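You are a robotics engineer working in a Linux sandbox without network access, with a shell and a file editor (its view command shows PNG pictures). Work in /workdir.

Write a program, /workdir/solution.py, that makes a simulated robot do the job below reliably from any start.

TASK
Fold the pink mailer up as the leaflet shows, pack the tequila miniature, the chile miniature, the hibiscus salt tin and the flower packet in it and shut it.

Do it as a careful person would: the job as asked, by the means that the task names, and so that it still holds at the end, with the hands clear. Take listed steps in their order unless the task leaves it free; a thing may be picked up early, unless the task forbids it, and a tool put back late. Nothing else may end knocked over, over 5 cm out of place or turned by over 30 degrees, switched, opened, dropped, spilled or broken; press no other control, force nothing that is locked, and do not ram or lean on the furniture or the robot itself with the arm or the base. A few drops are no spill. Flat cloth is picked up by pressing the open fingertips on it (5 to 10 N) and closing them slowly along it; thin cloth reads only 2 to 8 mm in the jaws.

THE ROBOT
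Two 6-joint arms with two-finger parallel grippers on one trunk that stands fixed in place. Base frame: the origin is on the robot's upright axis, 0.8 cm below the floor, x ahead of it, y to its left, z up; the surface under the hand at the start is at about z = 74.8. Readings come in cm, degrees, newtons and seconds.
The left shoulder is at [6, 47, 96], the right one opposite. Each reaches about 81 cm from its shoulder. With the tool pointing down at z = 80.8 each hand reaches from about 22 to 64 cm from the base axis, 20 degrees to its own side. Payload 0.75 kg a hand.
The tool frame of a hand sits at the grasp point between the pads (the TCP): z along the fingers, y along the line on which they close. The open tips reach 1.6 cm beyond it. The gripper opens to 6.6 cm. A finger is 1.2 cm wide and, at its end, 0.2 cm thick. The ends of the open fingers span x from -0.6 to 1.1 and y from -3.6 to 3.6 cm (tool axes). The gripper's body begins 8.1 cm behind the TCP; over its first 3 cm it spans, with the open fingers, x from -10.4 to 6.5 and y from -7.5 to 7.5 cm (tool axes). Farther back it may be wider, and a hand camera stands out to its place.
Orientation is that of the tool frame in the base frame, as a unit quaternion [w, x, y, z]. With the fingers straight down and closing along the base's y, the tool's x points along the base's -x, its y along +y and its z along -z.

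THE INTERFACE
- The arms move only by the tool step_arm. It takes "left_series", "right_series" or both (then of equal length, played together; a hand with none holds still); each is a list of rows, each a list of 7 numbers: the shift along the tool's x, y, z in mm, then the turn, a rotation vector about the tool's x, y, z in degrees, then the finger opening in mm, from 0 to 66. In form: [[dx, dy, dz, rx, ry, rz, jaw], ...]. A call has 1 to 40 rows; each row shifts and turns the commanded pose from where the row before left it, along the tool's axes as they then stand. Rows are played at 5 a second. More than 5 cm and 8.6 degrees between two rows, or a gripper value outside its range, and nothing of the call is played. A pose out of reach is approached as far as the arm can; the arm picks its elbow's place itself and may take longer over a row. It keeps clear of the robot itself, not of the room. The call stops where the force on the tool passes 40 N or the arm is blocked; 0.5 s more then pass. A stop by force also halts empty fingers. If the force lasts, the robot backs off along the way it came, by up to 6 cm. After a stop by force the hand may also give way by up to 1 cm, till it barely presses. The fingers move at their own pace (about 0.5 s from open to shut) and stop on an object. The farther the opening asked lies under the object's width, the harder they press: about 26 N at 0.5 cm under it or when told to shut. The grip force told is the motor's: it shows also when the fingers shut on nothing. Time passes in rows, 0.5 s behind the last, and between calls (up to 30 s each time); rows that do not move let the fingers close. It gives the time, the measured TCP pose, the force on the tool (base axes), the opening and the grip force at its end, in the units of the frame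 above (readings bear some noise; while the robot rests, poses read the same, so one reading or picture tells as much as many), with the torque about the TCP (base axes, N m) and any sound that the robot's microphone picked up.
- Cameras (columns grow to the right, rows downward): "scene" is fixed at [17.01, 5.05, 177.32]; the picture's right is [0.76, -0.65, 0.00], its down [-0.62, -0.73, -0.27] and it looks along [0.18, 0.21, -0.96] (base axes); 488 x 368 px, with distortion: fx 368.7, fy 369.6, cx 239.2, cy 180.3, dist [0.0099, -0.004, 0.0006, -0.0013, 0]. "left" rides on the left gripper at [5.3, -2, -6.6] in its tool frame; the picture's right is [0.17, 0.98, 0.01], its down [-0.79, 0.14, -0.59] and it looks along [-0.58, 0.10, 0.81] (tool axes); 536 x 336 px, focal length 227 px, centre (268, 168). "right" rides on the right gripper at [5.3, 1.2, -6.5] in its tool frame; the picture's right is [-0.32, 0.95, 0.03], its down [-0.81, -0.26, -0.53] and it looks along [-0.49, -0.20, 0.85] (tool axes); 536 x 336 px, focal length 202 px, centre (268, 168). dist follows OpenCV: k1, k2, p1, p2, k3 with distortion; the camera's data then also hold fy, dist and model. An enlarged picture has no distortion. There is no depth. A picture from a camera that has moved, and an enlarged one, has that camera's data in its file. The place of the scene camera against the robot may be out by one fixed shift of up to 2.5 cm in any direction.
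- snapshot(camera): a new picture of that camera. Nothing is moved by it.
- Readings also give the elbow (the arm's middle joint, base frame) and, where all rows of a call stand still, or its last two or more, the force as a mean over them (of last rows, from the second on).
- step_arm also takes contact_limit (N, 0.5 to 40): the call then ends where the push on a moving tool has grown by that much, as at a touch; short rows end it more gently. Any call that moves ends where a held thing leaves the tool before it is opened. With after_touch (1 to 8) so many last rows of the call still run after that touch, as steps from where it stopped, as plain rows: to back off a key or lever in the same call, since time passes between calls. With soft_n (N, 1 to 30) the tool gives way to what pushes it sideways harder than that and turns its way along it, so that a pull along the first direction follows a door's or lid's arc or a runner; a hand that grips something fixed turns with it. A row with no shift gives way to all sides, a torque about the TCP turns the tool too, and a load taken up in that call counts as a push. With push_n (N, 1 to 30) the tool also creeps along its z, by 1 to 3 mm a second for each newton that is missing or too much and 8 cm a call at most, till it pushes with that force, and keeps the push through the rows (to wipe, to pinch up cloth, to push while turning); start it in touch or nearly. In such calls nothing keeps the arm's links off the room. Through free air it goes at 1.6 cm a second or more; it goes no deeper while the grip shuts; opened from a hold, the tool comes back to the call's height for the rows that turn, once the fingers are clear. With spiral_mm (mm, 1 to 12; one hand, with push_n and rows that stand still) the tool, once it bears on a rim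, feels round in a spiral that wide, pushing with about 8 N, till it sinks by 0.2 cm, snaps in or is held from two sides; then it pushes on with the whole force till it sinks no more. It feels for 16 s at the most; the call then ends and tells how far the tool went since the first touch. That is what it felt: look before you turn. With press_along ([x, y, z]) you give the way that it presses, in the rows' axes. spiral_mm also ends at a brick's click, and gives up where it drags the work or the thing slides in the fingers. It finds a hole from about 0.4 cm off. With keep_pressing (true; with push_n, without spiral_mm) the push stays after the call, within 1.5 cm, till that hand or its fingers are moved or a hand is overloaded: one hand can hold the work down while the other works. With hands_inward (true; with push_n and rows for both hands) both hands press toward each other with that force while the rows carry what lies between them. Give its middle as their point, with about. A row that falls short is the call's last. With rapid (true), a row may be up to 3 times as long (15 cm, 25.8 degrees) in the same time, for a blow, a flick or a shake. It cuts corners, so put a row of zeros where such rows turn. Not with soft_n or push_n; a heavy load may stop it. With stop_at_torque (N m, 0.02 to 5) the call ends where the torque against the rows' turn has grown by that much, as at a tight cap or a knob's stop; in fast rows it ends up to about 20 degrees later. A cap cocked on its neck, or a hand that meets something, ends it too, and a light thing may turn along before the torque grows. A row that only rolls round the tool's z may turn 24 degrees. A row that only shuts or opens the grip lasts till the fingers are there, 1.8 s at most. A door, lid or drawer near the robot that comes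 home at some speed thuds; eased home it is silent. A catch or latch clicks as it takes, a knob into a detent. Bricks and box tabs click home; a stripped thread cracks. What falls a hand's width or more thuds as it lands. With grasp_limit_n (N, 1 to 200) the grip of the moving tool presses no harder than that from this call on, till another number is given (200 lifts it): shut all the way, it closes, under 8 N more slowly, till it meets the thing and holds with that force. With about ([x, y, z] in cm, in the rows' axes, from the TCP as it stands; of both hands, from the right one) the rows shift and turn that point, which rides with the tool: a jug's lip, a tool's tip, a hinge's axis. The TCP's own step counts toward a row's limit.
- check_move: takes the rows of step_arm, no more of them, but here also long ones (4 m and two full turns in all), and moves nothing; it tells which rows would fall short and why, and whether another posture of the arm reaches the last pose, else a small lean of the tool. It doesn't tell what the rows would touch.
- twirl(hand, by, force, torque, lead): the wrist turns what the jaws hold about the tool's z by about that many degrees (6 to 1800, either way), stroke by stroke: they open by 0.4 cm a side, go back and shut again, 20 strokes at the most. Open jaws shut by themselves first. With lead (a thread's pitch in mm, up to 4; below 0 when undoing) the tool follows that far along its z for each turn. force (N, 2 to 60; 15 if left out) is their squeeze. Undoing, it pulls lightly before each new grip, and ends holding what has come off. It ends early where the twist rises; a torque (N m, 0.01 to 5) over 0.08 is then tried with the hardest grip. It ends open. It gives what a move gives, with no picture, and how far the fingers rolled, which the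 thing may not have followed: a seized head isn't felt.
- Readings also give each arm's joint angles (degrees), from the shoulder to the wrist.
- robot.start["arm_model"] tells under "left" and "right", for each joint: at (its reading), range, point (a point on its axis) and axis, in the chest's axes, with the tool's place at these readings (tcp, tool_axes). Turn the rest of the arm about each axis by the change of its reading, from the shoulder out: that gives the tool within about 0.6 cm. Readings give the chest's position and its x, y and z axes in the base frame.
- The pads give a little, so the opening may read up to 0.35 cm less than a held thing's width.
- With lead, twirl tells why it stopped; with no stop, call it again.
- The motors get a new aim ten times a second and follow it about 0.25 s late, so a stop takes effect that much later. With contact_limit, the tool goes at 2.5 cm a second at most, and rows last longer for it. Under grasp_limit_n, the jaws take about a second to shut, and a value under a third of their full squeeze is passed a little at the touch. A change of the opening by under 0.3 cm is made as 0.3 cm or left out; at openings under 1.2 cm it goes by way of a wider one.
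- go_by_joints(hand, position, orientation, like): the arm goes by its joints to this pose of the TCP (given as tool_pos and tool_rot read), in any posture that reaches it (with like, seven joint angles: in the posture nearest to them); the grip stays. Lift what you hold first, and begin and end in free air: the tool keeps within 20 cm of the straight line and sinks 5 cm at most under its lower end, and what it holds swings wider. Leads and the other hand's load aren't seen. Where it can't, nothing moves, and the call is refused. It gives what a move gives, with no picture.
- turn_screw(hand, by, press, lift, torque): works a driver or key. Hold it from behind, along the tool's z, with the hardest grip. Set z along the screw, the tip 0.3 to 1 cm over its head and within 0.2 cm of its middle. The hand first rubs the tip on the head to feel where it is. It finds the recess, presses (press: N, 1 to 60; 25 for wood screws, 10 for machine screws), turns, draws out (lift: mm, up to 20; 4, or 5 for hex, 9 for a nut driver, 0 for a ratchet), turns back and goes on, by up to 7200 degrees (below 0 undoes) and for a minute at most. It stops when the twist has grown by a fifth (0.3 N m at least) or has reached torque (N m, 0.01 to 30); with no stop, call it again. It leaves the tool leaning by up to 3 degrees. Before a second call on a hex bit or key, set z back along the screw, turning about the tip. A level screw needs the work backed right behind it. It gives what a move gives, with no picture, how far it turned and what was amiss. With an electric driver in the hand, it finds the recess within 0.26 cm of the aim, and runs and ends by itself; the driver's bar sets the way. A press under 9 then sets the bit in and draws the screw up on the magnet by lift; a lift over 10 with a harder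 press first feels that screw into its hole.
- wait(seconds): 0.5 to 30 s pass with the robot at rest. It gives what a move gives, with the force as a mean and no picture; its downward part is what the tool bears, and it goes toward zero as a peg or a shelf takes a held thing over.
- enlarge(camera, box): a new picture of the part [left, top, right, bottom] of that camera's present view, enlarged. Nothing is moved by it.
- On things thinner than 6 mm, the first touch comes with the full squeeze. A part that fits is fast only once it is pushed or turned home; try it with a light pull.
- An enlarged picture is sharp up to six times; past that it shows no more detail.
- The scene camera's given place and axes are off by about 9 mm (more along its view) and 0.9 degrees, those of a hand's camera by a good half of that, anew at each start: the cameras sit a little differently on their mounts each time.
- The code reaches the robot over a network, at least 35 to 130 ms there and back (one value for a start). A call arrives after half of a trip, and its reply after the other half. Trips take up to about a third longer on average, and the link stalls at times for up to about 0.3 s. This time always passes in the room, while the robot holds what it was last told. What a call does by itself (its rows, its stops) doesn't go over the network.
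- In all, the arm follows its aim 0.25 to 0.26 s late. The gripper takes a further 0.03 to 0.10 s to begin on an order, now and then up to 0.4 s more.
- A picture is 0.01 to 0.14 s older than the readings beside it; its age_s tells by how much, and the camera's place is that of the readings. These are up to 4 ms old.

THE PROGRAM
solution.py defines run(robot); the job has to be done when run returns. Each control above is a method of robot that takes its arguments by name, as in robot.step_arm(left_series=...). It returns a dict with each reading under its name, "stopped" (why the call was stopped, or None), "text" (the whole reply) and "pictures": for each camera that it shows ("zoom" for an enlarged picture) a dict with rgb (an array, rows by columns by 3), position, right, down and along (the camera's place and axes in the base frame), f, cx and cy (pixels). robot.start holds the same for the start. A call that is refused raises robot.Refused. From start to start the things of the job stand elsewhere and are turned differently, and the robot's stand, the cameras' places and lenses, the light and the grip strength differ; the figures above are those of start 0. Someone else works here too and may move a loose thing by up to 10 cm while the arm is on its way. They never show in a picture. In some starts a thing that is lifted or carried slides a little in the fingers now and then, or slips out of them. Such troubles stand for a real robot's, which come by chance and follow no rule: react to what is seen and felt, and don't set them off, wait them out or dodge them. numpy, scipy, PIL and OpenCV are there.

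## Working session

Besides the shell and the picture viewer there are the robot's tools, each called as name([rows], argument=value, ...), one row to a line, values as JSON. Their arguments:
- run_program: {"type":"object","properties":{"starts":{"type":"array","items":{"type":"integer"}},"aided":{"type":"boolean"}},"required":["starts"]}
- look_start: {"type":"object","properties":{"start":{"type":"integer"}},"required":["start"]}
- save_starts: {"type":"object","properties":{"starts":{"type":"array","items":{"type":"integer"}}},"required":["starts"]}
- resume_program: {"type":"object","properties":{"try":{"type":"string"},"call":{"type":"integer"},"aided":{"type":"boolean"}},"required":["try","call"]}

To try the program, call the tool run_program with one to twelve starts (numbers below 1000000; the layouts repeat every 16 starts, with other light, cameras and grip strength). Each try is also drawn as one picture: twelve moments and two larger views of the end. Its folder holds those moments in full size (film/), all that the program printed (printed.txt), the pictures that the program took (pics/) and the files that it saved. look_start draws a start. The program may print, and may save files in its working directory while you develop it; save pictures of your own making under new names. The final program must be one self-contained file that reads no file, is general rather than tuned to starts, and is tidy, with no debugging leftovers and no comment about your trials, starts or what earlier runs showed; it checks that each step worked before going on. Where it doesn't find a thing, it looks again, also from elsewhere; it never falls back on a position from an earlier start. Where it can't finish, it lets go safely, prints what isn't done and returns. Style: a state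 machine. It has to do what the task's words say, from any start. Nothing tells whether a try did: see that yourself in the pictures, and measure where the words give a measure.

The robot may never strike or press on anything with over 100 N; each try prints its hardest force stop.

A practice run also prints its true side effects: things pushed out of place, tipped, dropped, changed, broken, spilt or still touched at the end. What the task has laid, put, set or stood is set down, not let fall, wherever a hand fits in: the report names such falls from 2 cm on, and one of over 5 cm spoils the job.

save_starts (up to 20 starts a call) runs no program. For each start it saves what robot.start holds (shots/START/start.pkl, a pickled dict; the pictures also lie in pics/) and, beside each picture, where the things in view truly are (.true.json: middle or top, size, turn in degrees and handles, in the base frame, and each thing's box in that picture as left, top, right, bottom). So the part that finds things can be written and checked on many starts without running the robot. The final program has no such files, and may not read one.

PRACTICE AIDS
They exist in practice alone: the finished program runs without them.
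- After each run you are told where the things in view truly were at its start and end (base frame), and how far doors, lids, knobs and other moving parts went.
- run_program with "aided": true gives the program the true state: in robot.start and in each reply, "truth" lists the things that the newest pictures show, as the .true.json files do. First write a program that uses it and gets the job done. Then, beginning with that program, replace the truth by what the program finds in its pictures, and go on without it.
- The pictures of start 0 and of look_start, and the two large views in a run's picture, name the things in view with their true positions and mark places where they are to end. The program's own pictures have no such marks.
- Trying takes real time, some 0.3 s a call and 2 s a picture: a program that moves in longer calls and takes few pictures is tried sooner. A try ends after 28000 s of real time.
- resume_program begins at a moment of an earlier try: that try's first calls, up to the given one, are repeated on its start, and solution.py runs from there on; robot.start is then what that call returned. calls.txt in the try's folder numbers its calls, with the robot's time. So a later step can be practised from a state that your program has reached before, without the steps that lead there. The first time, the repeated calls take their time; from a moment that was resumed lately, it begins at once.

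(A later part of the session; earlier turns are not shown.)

```bash
cd /workdir && ls && wc -l src/* dev/*.py && cat src/50_job.py
```

```text
__pycache__
dev
dry.py
dryall.sh
mk.sh
old
out.sh
outs.sh
pics
runs
sheet.py
shots
solution.py
src
start0
v
   156 src/10_geometry.py
   213 src/20_arms.py
    99 src/25_mailer.py
   172 src/30_blank.py
    74 src/31_view.py
    61 src/32_room.py
   104 src/34_items.py
   202 src/40_hands.py
   115 src/42_sight.py
   182 src/44_porter.py
   576 src/50_job.py
    18 dev/an2.py
    20 dev/an3.py
    25 dev/an4.py
    24 dev/an5.py
    22 dev/an6.py
    15 dev/an7.py
     7 dev/an8.py
    10 dev/an9.py
    57 dev/base.py
    17 dev/common.py
    34 dev/e1.py
    13 dev/e2.py
    26 dev/e3.py
    17 dev/e4.py
    90 dev/hooks.py
    46 dev/lib.py
    76 dev/model.py
    16 dev/plan.py
    19 dev/rect.py
    20 dev/rect2.py
    28 dev/rig2.py
     9 dev/scoops.py
    10 dev/sub.py
    13 dev/t1.py
    24 dev/t10.py
    11 dev/t11.py
    22 dev/t12.py
    12 dev/t13.py
     5 dev/t2.py
    12 dev/t3.py
    13 dev/t4.py
    10 dev/t5.py
    18 dev/t6.py
    19 dev/t7.py
    15 dev/t8.py
     9 dev/t9.py
     9 dev/tips.py
    12 dev/x1.py
    20 dev/x10.py
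     8 dev/x11.py
    15 dev/x12.py
    67 dev/x13.py
    17 dev/x14.py
    32 dev/x15.py
    47 dev/x16.py
    45 dev/x17.py
    49 dev/x18.py
    56 dev/x19.py
    19 dev/x2.py
    64 dev/x20.py
    36 dev/x21.py
    20 dev/x22.py
    66 dev/x23.py
     9 dev/x24.py
    64 dev/x25.py
    20 dev/x26.py
    21 dev/x3.py
     1 dev/x30.py
    10 dev/x31.py
    16 dev/x4.py
    15 dev/x5.py
    21 dev/x6.py
    19 dev/x7.py
    26 dev/x8.py
    26 dev/x9.py
  3586 total


# ---------------------------------------------------------------- the job

class Job(Porter):
    """The state machine: each state does one step, checks it and names the next."""

    def choose_spots(self):
        """Where the mailer lies while its front and back walls are raised, while its sides are folded, and while it is packed."""
        end = self.room.right + 34 * sin(self.room.turn)
        self.wall_spot, self.side_spot, self.pack_spot = (
            flat_pose(35, y, self.table + CARD, yaw) for y, yaw in ((8, -12), (np.clip(end + 35.5, 8.5, 12.5), -90), (7, -90)))

    def blank_way(self):
        """Poses of the flat blank on its way to its spot, between the trunk and the leaflet."""
        middle, end, way = pose(5.5 * Y), self.wall_spot, []
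        for T in glide(self.box.place @ middle, end @ middle, yaw_between(self.box.place, end), 25)[1:]:
            T = T @ inv(middle)
            T = shifted(T, max(0, 10 - apply(T, RIM)[:, 0].min()) * X)
            way.append(max((shifted(T, -back * X) for back in np.arange(0, 6, 0.25)), key=lambda S: min(1, self.room.distances(apply(S, RIM)).min())))
        return way

    def busy_points(self):
        """Points of the table that the mailer or the hands will pass over."""
        A, B = self.wall_spot, self.side_spot
        flaps = RIM[abs(RIM[:, 1]) < 7]
        points = [apply(T, RIM[::2]) for T in self.blank_way()] + [apply(T, flaps) for T in glide(A, B, yaw_between(A, B))]
        points.append(apply(A, lattice((-3, 0, 3), (-15, -13, 31, 33), 0).reshape(-1, 3)))
        points.append(apply(B, lattice(np.r_[-33:-22:2, 23:34:2], (-5, -2.5, 0, 2), 0).reshape(-1, 3)))
        return np.vstack(points) - CARD * Z

    def haul(self, arm, way, lift=0, press=0):
        G = inv(self.box.place) @ arm.aim
        self.move(arm, *[shifted(T, lift * Z) @ G for T in way], step=1.2, turn=4, push=-press * Z)
        self.box = self.box.moved(way[-1])
        self.look(slack=4)

    def raise_edge(self, arm, panel, edge, height, bend, *scoop):
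        """Scoop a panel until its edge stays so high that a fingertip fits under it."""
        crease, length, azimuth, roll, angle, force = scoop
        for elevation, jaw, more in ((82, 3, 0), (85, 3, 0), (80, 0, 0), (88, 3, 1), (82, 3, 2), (None, 0, 0)):
            if self.box.point(panel, *edge)[2] > height:
                return
            if elevation:
                self.scoop(arm, crease, length, (azimuth, elevation, roll), jaw, angle, force + more)
                self.look(bend)
        raise Trouble('the %s does not come up' % panel)

    def expect(self, low, high, *names):
        for name in names:
            if not low <= self.box.angles[name] <= high:
                raise Trouble('the %s stands at %.0f degrees' % (name, self.box.angles[name]))

    # -------- getting ready

    def calibrate(self):
        """Find the blank and use it to calibrate both arms and all three cameras."""
        self.items, self.room, self.tone, self.rng = things(), Room(), {}, np.random.default_rng(0)
        self.play({arm: arm.swing(REST[arm.hand]) for arm in self.arms})
        scene = self.picture('scene')
        camera = camera_pose(scene)
        rough = camera @ fit_blank(scene, inv(camera) @ search_blank(scene, camera, 74.6))[0]
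        blank, fits = flat_pose(*rough[:2, 3], 74.6, heading(rough[:3, 0])), []
        for arm in self.arms:
            self.box, self.table = Mailer(blank), blank[2, 3] - CARD
            fits += self.study_blank(arm)
            blank, misses = calibrate_arms(self.arms, fits, blank)
        note('cal', untwist(blank), misses.round(1))
        if np.median(misses) > 5:
            raise Trouble('the cameras disagree about the mailer')
        self.box, self.table, self.scene_fix = Mailer(blank), blank[2, 3] - CARD, blank @ inv(rough)
        scene = self.scene_picture(apply(blank, RIM))
        self.scene_fix = calibrate_camera(scene, self.scene_fix @ camera_pose(scene), blank)
        self.tone['scene'] = table_tone([(scene, inv(self.scene_fix @ camera_pose(scene)) @ blank)])
        return 'explore'

    def explore(self):
        views = self.look_round()
        self.room = map_room(views, self.box)
        note('room', self.room.turn, self.room.near, self.room.right, self.room.left, self.room.low[2, 0], self.room.high[2, 0])
        self.choose_spots()
        self.locate(views)
        self.look()
        return 'clear'

    def clear(self):
        """Set aside the items that lie where the mailer will be folded, or that would be hard to take later."""
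        self.locate()
        busy = self.busy_points()
        for item in sorted(self.items, key=lambda item: -item.place[0, 3]):
            if item.distances(busy).min() < 1.1 or self.room_to_pack(item, item.place) < 0.5:
                self.set_aside(item, busy)
                return 'clear'
        return 'place'

    def leave_slot(self):
        """Rock the left fingertips out of the slot while the right hand holds the blank down beside it."""
        left, right = self.arms
        self.relax(left)
        T = left.aim
        if left.opening < 0.7 and not right.duty:
            holds = [(x, y, 0, azimuth - heading(self.box.place[:3, 0]), elevation, 0, 3)
                     for x in range(-7, 8, 2) for y in (-4, -1, 2) for azimuth in (55, 75, 95) for elevation in (55, 42)]
            x, y, _, *attitude, jaw = max(holds, key=lambda key: 9 * min(1.8, self.ease(right, self.place_of(right, key)))
                                          - norm((self.place_of(right, key) - T)[:2, 3]))
            note('  hold', x, y, attitude, self.ease(right, self.place_of(right, (x, y, 0, *attitude, jaw))))
            self.hold(right, x, y, attitude, 22, jaw)
        away = np.sign((right.aim @ pose(-11 * Z) - T)[:3, 3] @ T[:3, 0])
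        for _ in range(3):
            self.grip(left, 0)
            self.move(left, *[shifted(T, up * Z) @ pose(R=rot(Y * away * lean)) for up, lean in ((0.3, 22), (0.6, 0), (1, 22), (1.6, 10))], turn=4)
            self.grip(left, 1.3)
            note('  out', left.opening, self.tip_of(left))
            if left.opening > 0.9:
                break
        else:
            raise Trouble('the fingertips stick in the slot')
        self.park(left)
        if right.duty:
            self.let_go(right)

    def place(self):
        """Slide the blank to its spot by the fingertips, spread in one of its slots."""
        left, right = self.arms
        end, way = self.wall_spot, self.blank_way()
        if close(self.box.place, end, 1.2, 4):
            return 'lift_lid'

        def reach(key):
            G = inv(self.box.place) @ self.place_of(left, key)
            q, count, ease = left.solve(shifted(self.box.place @ G, 2 * Z)), 0, 1
            for T in [] if q is None else way:
                q, miss = left.chain.ik(T @ G, q)
                gaps = self.gaps(left, q, 0)
                room = min(gaps['room'].min() / 5, gaps['own arm'].min() / 5, (q[2] - 25) / 40, (160 - abs(q[5])) / 30)
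                if miss > 0.05 or room < 0.1:
                    break
                count, ease = count + 1, min(ease, room)
            return count, ease

        self.park(right)
        x, y, _, *attitude, _ = key = max(((x, y, 0, 0, 90, roll, 0) for x in (9.2, -9.2) for y in (3.1, -3.1) for roll in (90, -90)), key=reach)
        note('slot', key, reach(key))
        way = way[:max(1, reach(key)[0])]
        self.go(left, (x, y, 2, *attitude, 0))
        for aside in (0, -0.1, 0.1, -0.05, 0.05, -0.2, 0.2):
            self.look()
            at = (x + aside * np.sign(x), y)
            self.trace(left, (*at, 0.9, *attitude, 0), (*at, 0.4, *attitude, 0), step=0.4)
            self.settle(left)
            self.trace(left, *[(*at, z, *attitude, 0, 0, 0, -force) for z, force in ((0.2, 0), (-0.15, 2), (-0.15, 5))], step=0.3)
            self.grip(left, 1.3)
            note('  tap', left.opening, self.tip_of(left))
            if left.opening < 0.7:
                break
            self.let_go(left, 1)
        else:
            raise Trouble('the fingertips miss the slot')
        for leg in np.array_split(way, math.ceil(len(way) / 8)) + [way[-1:]]:
            if left.opening < 0.7 and not close(self.box.place, way[-1], 0.5, 1.5):
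                self.haul(left, leg, press=2)
                note('  hauled', left.opening, self.tip_of(left))
        self.leave_slot()
        self.look()
        return 'place'

    # -------- front and back walls

    def raise_tuck_flap(self):
        self.raise_edge(self.left, 'tuck flap', (0, 29.2), 1.2, {'lid': 7}, (-1, 11.98), 17.22, 270, 90, 35, 11)

    def lift_lid(self):
        if not self.right.duty:
            self.hold(self.right, 2, -1, (85, 55, 0))
        self.look()
        self.raise_tuck_flap()
        self.let_go(self.right)
        return 'front_wall'

    @staticmethod
    def front_key(angle, force=0, press=0):
        return (*behind((0, -5.9), 90, 6.18, 4.8, angle, 69, 0.6), 90, np.interp(angle, (70, 135), (50, 32)), 0, 6,
                0, force * sin(angle), force * cos(angle) - press)

    def front_wall(self):
        """Bend the front wall well past upright and keep it there, which also holds the blank."""
        left, right = self.arms
        self.go(right, (3, -14, 4, 90, 80, 90, 3))
        if not left.duty:
            self.hold(left, -2, -0.5, (285, 48, 0), 24, brace=6)
        self.look()
        self.raise_edge(right, 'front wall', (3, -12.08), 1.5, {'front wall': 20}, (3, -5.9), 6.18, 90, 90, 55, 17)
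        rest = self.box.angles['front wall']
        keys = np.array([self.front_key(a, min(4, (a - rest) / 6)) for a in span(max(rest, 19), 135, 10)])
        self.go(right, offset(keys[0], 0, -1.2, 1))
        self.trace(right, offset(keys[0], 0, -1.2, 0), *keys, self.front_key(136, 6, 9))
        self.look({'front wall': 135})
        self.expect(115, 180, 'front wall')
        self.let_go(left)
        self.trace(left, (-1, 4, 6, 285, 48, 0, 6))
        self.trace(right, self.front_key(136, 6, 9), self.front_key(148, 6, 9), step=0.3)
        right.stay()
        self.look({'front wall': 148})
        return 'back_wall'

    def back_wall(self):
        """Swing the lid over by its end, then bend the back wall well past upright."""
        left, right = self.arms

        def far(angle, radius=None):
            radius = radius or np.interp(angle, (0, 8, 20), (22.2, 21.8, 21))
            return 0, 5.9 + radius * cos(angle), 0.1 + radius * sin(angle), 265, np.interp(angle, (0, 12, 90, 180), (50, 25, 25, 55)), 90, 0

        def near(angle, force=0):
            return (0, 5.9 + 8.6 * cos(angle), 8.6 * sin(angle), 265, np.interp(angle, (50, 90, 160), (20, 25, 55)), 90, 0,
                    0, -force * sin(angle), force * cos(angle))

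        if self.box.angles['back wall'] < 28:
            self.raise_tuck_flap()
            self.go(left, (0, 30.8, 3, 265, 55, 90, 0))
            self.look()
            self.trace(left, far(0, 24.2), far(0))
            self.trace(left, *[far(a) for a in span(0, 115, 4)], *[far(a) for a in span(115, 40, 8)], step=2)
            self.look({'back wall': 39, 'lid': 13})
            self.expect(28, 180, 'back wall')
        rest = self.box.angles['back wall'] - 7
        self.go(left, near(rest))
        self.trace(left, *[near(a, min(2.5, (a - rest) / 20)) for a in span(rest, 120)])
        self.trace(left, *[near(a, 3) for a in span(120, 138)], near(139, 5), step=0.6)
        self.wait(20)
        self.trace(left, *[near(a) for a in span(139, 70)])
        self.look({'back wall': 82, 'lid': -3})
        self.expect(68, 110, 'back wall')
        self.trace(right, *[self.front_key(a) for a in span(148, 65, 12)])
        right.duty = None
        self.look({'front wall': 90})
        self.park()
        return 'turn'

    def turn(self):
        """Take the mailer by its front wall to where both hands reach its sides."""
        left = self.left
        end = self.side_spot
        self.look()
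        if close(self.box.place, end, 1.5, 5):
            self.worker = self.right
            return 'front_ear'
        _, y, z = self.box.point('front wall', 0, -9, -CARD / 2)
        self.pinch(left, self.place_of(left, (3, y, z, 90, self.box.angles['front wall'], -90, 0)), 3)
        self.look()
        for leg in np.array_split(glide(self.box.place, end, yaw_between(self.box.place, end)), 2):
            self.haul(left, leg, lift=0.1)
        self.unpinch(left)
        return 'turn'

    # -------- ears and side walls: first the right ones, then the left ones, while the other hand holds the mailer

    def names(self, *parts):
        return [self.worker.hand + ' ' + part for part in parts]

    def fold_ear(self, part, way, azimuths, elevation):
        """Bend an ear well past square, so that it stays inside."""
        name, = self.names(part)
        wall = self.box.point(PANELS[name].parent, 0, 9 * way, -CARD / 2)[1]

        def key(angle, force=0):
            off = np.interp(angle, (0, 60), (0.7, 0.3))
            return (9.5 + 4 * cos(angle) + off * sin(angle), wall - way * (4 * sin(angle) - off * cos(angle)), 3,
                    np.interp(angle, (0, 70, 135), azimuths), elevation, 0, 0, -force * sin(angle), -way * force * cos(angle), 0)

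        self.go(self.worker, offset(key(-18), 3, 0, 1))
        self.trace(self.worker, *[key(a, np.clip(a / 60, 0, 2)) for a in span(-18, 138, 12)])
        self.wait(15)
        self.trace(self.worker, key(138), key(110), offset(key(80), 3.5, 0, 0))
        self.look({name: 88})
        self.expect(60, 120, name)

    def steady(self):
        """Have the idle hand hold the mailer: the left one by the back wall, the right one by the finished side."""
        left, right = self.arms
        if self.worker is right and not left.duty:
            self.pinch(left, self.place_of(left, (7.5, 7, 4.2, 180, 32, 0, 0)), 6)
            self.trace(left, (7.5, 6.1, 4.2, 180, 32, 0, 0, 0, 0, -8))
            left.stay()
            self.look({'back wall': 90})
        if self.worker is left and not right.duty:
            self.anchor(right, self.side_key(9.5, 3))
            if left.duty:
                self.unpinch(left)
                self.trace(left, (19, 5.9, 10, 180, 32, 0, 3))
            self.look()

    def front_ear(self):
        left = self.left
        if self.worker is left:
            self.steady()
        elif not left.duty:
            self.anchor(left, (4, -5.9, 2.5, 180, 70, 180, 0))
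            self.look({'front wall': 90})
        self.fold_ear('front ear', -1, (185, 172, 168), 50)
        if left.duty:
            self.unpinch(left)
            self.look({'front wall': 89})
        return 'back_ear'

    def back_ear(self):
        self.steady()
        self.fold_ear('back ear', 1, (178, 170, 158), 35)
        return 'raise_side'

    @staticmethod
    def side_key(x, z, elevation=90, roll=-90, jaw=0, force=0):
        return x, -1.5, z, 180, elevation, roll, jaw, 0, 0, -force

    def roll_key(self, angle):
        """One fingertip on the inner wall, which points so far below level, and the other beside the outer wall."""
        radius, elevation = np.interp(angle, (15, 60, 72, 90), (5, 5.3, 5.2, 4.6)), np.interp(angle, (0, 35), (76, 90))
        x = 9.2 - radius * cos(angle) - 0.3 * sin(angle)
        return self.side_key(x, 6 - radius * sin(angle) + 0.2 * cos(angle), elevation, jaw=np.interp(angle, (0, 30), (10.8, 10)) - x)

    def raise_side(self):
        """Raise the outer wall against the ears and lay the inner wall over them."""
        arm, key = self.worker, self.side_key
        outer, top, inner = self.names('outer wall', 'wall top', 'inner wall')

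        def under(angle):
            radius = np.interp(angle, (0, 24), (11.2, 10.3))
            return key(9.87 + radius * cos(angle), 0.1 + radius * sin(angle), np.interp(angle, (0, 20), (55, 45)), 0)

        self.steady()
        if self.box.angles[outer] < 20:
            self.raise_edge(arm, inner, (arm.side * 22.7, 0), 1.3, {top: 8, inner: 8}, (16.1, 0), 6.6, 180, -90 * arm.side, 58, 10)
            self.go(arm, key(24.4, 2, 78, 0), -1)
            self.trace(arm, key(24.2, 0.2, 78, 0), finger=-1, step=0.5)
            self.settle(arm)
            self.trace(arm, key(24.2, 0.2, 78, 0), key(22.7, 0.15, 61, 0), *[under(a) for a in span(0, 52)], finger=-1)
            self.look({outer: 33, top: 25, inner: 25})
            self.expect(20, 90, outer)
            self.trace(arm, under(52), key(14, 7.8, 60, -35), finger=-1)
        else:
            self.go(arm, key(18, 7.8, 60, -35), -1)
        self.trace(arm, key(14, 7.8, 60, -35), key(10, 7.4, 76, -75, 6.6), key(6, 6.9, 76, jaw=6.6), self.roll_key(0), finger=-1)
        self.look({outer: 90, top: 62, inner: 28, **dict.fromkeys(self.names('front ear', 'back ear'), 90)})
        self.expect(75, 100, outer)
        return 'roll_side'

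    def roll_side(self):
        """Squeeze the inner wall against the outer one and draw it down until both tabs click into their slots."""
        arm, key = self.worker, self.side_key
        top, inner = self.names('wall top', 'inner wall')
        self.trace(arm, *[self.roll_key(a) for a in span(0, 72)], finger=-1)
        self.heard = ''
        for squeeze in (7, 5, 9, 4, 7):
            self.trace(arm, *[self.roll_key(a) for a in span(72, 90)], finger=-1)
            self.grip(arm, 0)
            note('  wall', arm.opening, self.tip_of(arm))
            shut = arm.opening < 1.3 and self.tip_of(arm)[2] < 3.5
            if shut:
                self.grip(arm, 0, grasp_limit_n=squeeze)
                self.trace(arm, key(9.6, 1.3, force=6), key(9.6, 0.8, force=7 + squeeze), step=0.1)
                note('  drag', arm.opening, self.tip_of(arm))
            self.relax(arm)
            self.grip(arm, 2.6, grasp_limit_n=200)
            if self.heard.count('click') > 1:
                break
        if not shut:
            raise Trouble('the %s does not go down' % inner)
        self.trace(arm, key(9.5, 2, jaw=3), key(9.5, 8, jaw=3))
        self.look({top: 80, inner: 99, 'front wall': 89, 'back wall': 90})
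        self.trace(arm, key(9.3, 8), key(9.3, 6.6))
        self.settle(arm)
        self.trace(arm, key(9.3, 6.3, force=3), key(9.3, 6.1, force=8), key(9.3, 6.1, force=8), key(9.3, 6.1, force=15))
        self.let_go(arm, 3)
        self.look({top: 82, inner: 97})
        note('  clicks', self.heard.count('click'))
        if self.box.point(inner, arm.side * 22.7, 0)[0] * arm.side < 8.5:
            raise Trouble('the tabs of the %s are not home' % inner)
        self.worker = self.left
        return 'front_ear' if arm is self.right else 'shift_box'

    def shift_box(self):
        self.steady()
        self.park(self.left)
        self.right.duty = None
        self.haul(self.right, [self.pack_spot], lift=0.1)
        self.unpinch(self.right)
        self.park()
        self.look()
        return 'pack'

    # -------- packing

    def pack(self):
        """Each hand stacks the items of its side in its half of the box."""
        self.locate()
        item = next((item for item in self.items if item.stack is None), None)
        if item is None:
            self.park()
            self.look()
            return 'wings'
        arm = self.arm_for(item)
        self.park(self.other(arm))
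        room, G = self.best_grasp(arm, item, item.place, PACKING_LEANS)
        note('pack', item.name, untwist(item.place)[[0, 1, 5]], room)
        if room < 0.3:
            self.set_aside(item, apply(self.box.place, lattice(np.arange(-16, 17, 2), np.arange(-16, 17, 2), -CARD).reshape(-1, 3)))
            return 'pack'
        level = sum(other.HEIGHT for other in self.items if other.stack == arm.side)
        yaw = 90 - heading(G[:3, 0])
        G = self.take_up(arm, item, G)

        def at(x, y, z):
            return self.box.place @ flat_pose(arm.side * x, y, z, yaw)

        rows = self.ferry(arm, item, G, at(17.5, -3, -CARD), [at(16, -3, 5), at(13, -3, 7.2), at(4, -2, 7.2), at(3.1, -0.8, 6.6), at(3.1, 0.1, level + 0.8)])
        self.set_down(arm, item, G, rows, at(3.1, 0.1, level), arm.opening + 0.7)
        item.stack = arm.side
        self.move(arm, shifted(arm.aim, self.box.place[:3, :3] @ (0, -2, 9 - level)))
        self.look()
        return 'pack'

    # -------- the lid

    def wings(self):
        """Twist both wings square and lower the lid until they are inside the walls."""
        def grip(arm, lid, wing):
            name = arm.hand + ' lid wing'
            return self.on_panel(arm, name, {'lid': lid, name: wing}, (12.3, 19.2, -0.15), (-sin(12), -cos(12), 0), (cos(12), -sin(12), 0))

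        lid, names = self.box.angles['lid'], [hand + ' lid wing' for hand in HANDS]
        rest = {arm: self.box.angles[name] for arm, name in zip(self.arms, names)}
        if lid > 35 and min(rest.values()) > 80:
            return 'tuck'
        for arm in self.arms:
            self.travel(arm, grip(arm, lid, rest[arm]) @ pose(-5 * Z), 4)
        self.play({arm: arm.line([grip(arm, lid, rest[arm])]) for arm in self.arms})
        self.play({arm: [(arm.goal, 0, FREE)] * 2 for arm in self.arms})
        note('  wings', [arm.opening for arm in self.arms])
        if min(arm.opening for arm in self.arms) < 0.08:
            raise Trouble('a hand has missed its wing')
        self.look()
        marks = {arm: [*np.linspace((lid, rest[arm]), (10, 94), 17), *np.linspace((14, 94), (46, 94), 9), (48, 90)] for arm in self.arms}
        self.play({arm: arm.line([grip(arm, *mark) for mark in marks[arm]], 0, 3, 8, push=-1.5 * Z) for arm in self.arms})
        self.look({'lid': 48, **dict.fromkeys(names, 90)})
        self.expect(80, 110, *names)
        return 'tuck'

    def leave_wing(self, arm):
        if arm.jaw == 0 and arm.opening > 0.08:
            self.unpinch(arm, 1.3, 3.5)
            self.move(arm, shifted(arm.aim, self.box.place[:3, :3] @ (8 * arm.side, 0, 3)))

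    def hold_hinge(self):
        """The right hand holds the box down by the lid's hinge."""
        def key(z, force=0):
            return 3.5, 5, z, 180, 50, 0, 0, -0.1 * force, -0.2 * force, -force

        if not self.right.duty:
            self.go(self.right, key(9))
            self.trace(self.right, key(7.2))
            self.settle(self.right)
            self.trace(self.right, key(6.6, 3), key(6.5, 7), key(6.5, 13))
            self.right.stay()
            self.look()

    def tuck(self):
        """Crease the tuck flap."""
        left, right = self.arms

        def grip(lid, flap):
            return self.on_panel(left, 'tuck flap', {'lid': lid, 'tuck flap': flap}, (6.6, 26.6, -0.15), -X, Y)

        self.leave_wing(left)
        self.look()
        lid = self.box.angles['lid']
        self.pinch(left, grip(lid, self.box.angles['tuck flap']), 4)
        self.leave_wing(right)
        self.move(left, *[grip(a, 0) for a in span(lid, 66)], step=1.5)
        self.look({'lid': 66})
        self.hold_hinge()
        self.move(left, *[grip(np.interp(a, (0, 40, 100), (66, 56, 52)), a) for a in span(0, 100)], step=1.5)
        self.wait(10)
        self.grip(left, 1)
        self.move(left, grip(52, 92), grip(52, 75), grip(52, 75) @ pose(-5 * Z))
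        self.look({'lid': 54, 'tuck flap': 55})
        self.expect(35, 120, 'tuck flap')
        return 'shut'

    def shut(self):
        """Lead the tuck flap in behind the front wall and press the lid home."""
        left, right = self.arms

        def flap(lid, angle, out, force, jaw, press):
            point = self.box.bent({'lid': lid, 'tuck flap': angle}).point('tuck flap', 0, 27, -0.5 - out)
            return (*point, 100, 55, -90, jaw, 0, -force * cos(lid + angle), -force * sin(lid + angle) - press)

        def top(lid, out=0, force=0):
            return (*self.box.bent({'lid': lid}).point('lid', 0, 22.3, -0.5 - out), 100, 70, -90, 0, 0, 0, -force)

        self.hold_hinge()
        rest = self.box.angles['lid'], self.box.angles['tuck flap']
        marks = [(*rest, 0, 1, 6.4, 0), (55, 113, 0, 5, 6.4, 0), (55, 113, 0, 4, 3.7, 0), (62, 113, 0, 3, 3.7, 4), (69, 108, 0, 2, 3.7, 4)]
        self.go(left, flap(*rest, 2, 0, 6.4, 0), 1)
        for a, b in zip(marks, marks[1:]):
            self.trace(left, *[flap(*mark) for mark in np.linspace(a, b, 6)], finger=1, step=0.5)
        self.trace(left, flap(69, 102, 0, 0, 6, 0), flap(64, 102, 3, 0, 6, 0), finger=1)
        self.look({'lid': 74, 'tuck flap': 101})
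        self.expect(88, 130, 'tuck flap')
        lid = self.box.angles['lid']
        self.go(left, top(lid, 2))
        self.trace(left, *[top(a, 0, 3) for a in span(lid, 90, 3)], top(90, 0, 6), top(90, 0, 12))
        self.wait(10)
        self.let_go(right)
        self.let_go(left)
        self.box = self.box.bent({'lid': 90, 'tuck flap': 90})
        self.park()
        self.look({'lid': 90})
        self.expect(86, 100, 'lid')
        return 'done'

    # -------- running and recovering

    RETRY_FROM = {'roll_side': 'raise_side', 'tuck': 'wings', 'shut': 'wings'}

    def withdraw(self, arm):
        """Let go of whatever the hand has and take it out of the way."""
        self.relax(arm)
        if arm is self.load:
            self.unload(arm)
        if arm is self.left and arm.jaw > arm.opening + 0.4 and arm.opening < 0.7:
            return self.leave_slot()
        self.grip(arm, 0 if arm.opening < 0.08 else min(6.6, arm.opening + 1.2), grasp_limit_n=200)
        for back in (5, 2.5):
            q, miss = arm.chain.ik(arm.aim @ pose(-back * Z), arm.goal)
            if miss < 0.3:
                self.play({arm: arm.swing(q)})
                break

    def recover(self, for_good):
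        """Get the hands clear, but for one that steadies the mailer, and look at it afresh."""
        for arm in sorted(self.arms, key=lambda arm: not arm.duty):
            if arm.duty and not for_good:
                self.play({arm: [arm.duty] * 2})
            elif not arm.parked:
                self.withdraw(arm)
        if 'scene' in self.tone:
            self.look(slack=5)
            self.park(*[arm for arm in self.arms if not arm.duty])
            self.look(slack=5)

    def work(self, state='calibrate'):
        troubles = []
        for _ in range(90):
            try:
                state = getattr(self, state)()
                keep(self, state)
            except (Trouble, self.robot.Refused) as trouble:
                print('%s: %s' % (state, trouble))
                note('TROUBLE', state, trouble)
                troubles.append(state)
                if troubles.count(state) > (9 if state in ('clear', 'pack') else TRIES):
                    break
                state = self.RETRY_FROM.get(state, state)
                self.try_to_recover(False)
            if state in ('done', STOP):
                return
        self.try_to_recover(True)
        print('Not done: the step "%s" and those after it.' % state)

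    def try_to_recover(self, for_good):
        for _ in range(3):
            try:
                return self.recover(for_good)
            except (Trouble, self.robot.Refused) as trouble:
                print('recovering: %s' % trouble)
                note('TROUBLE recovering', trouble)
```

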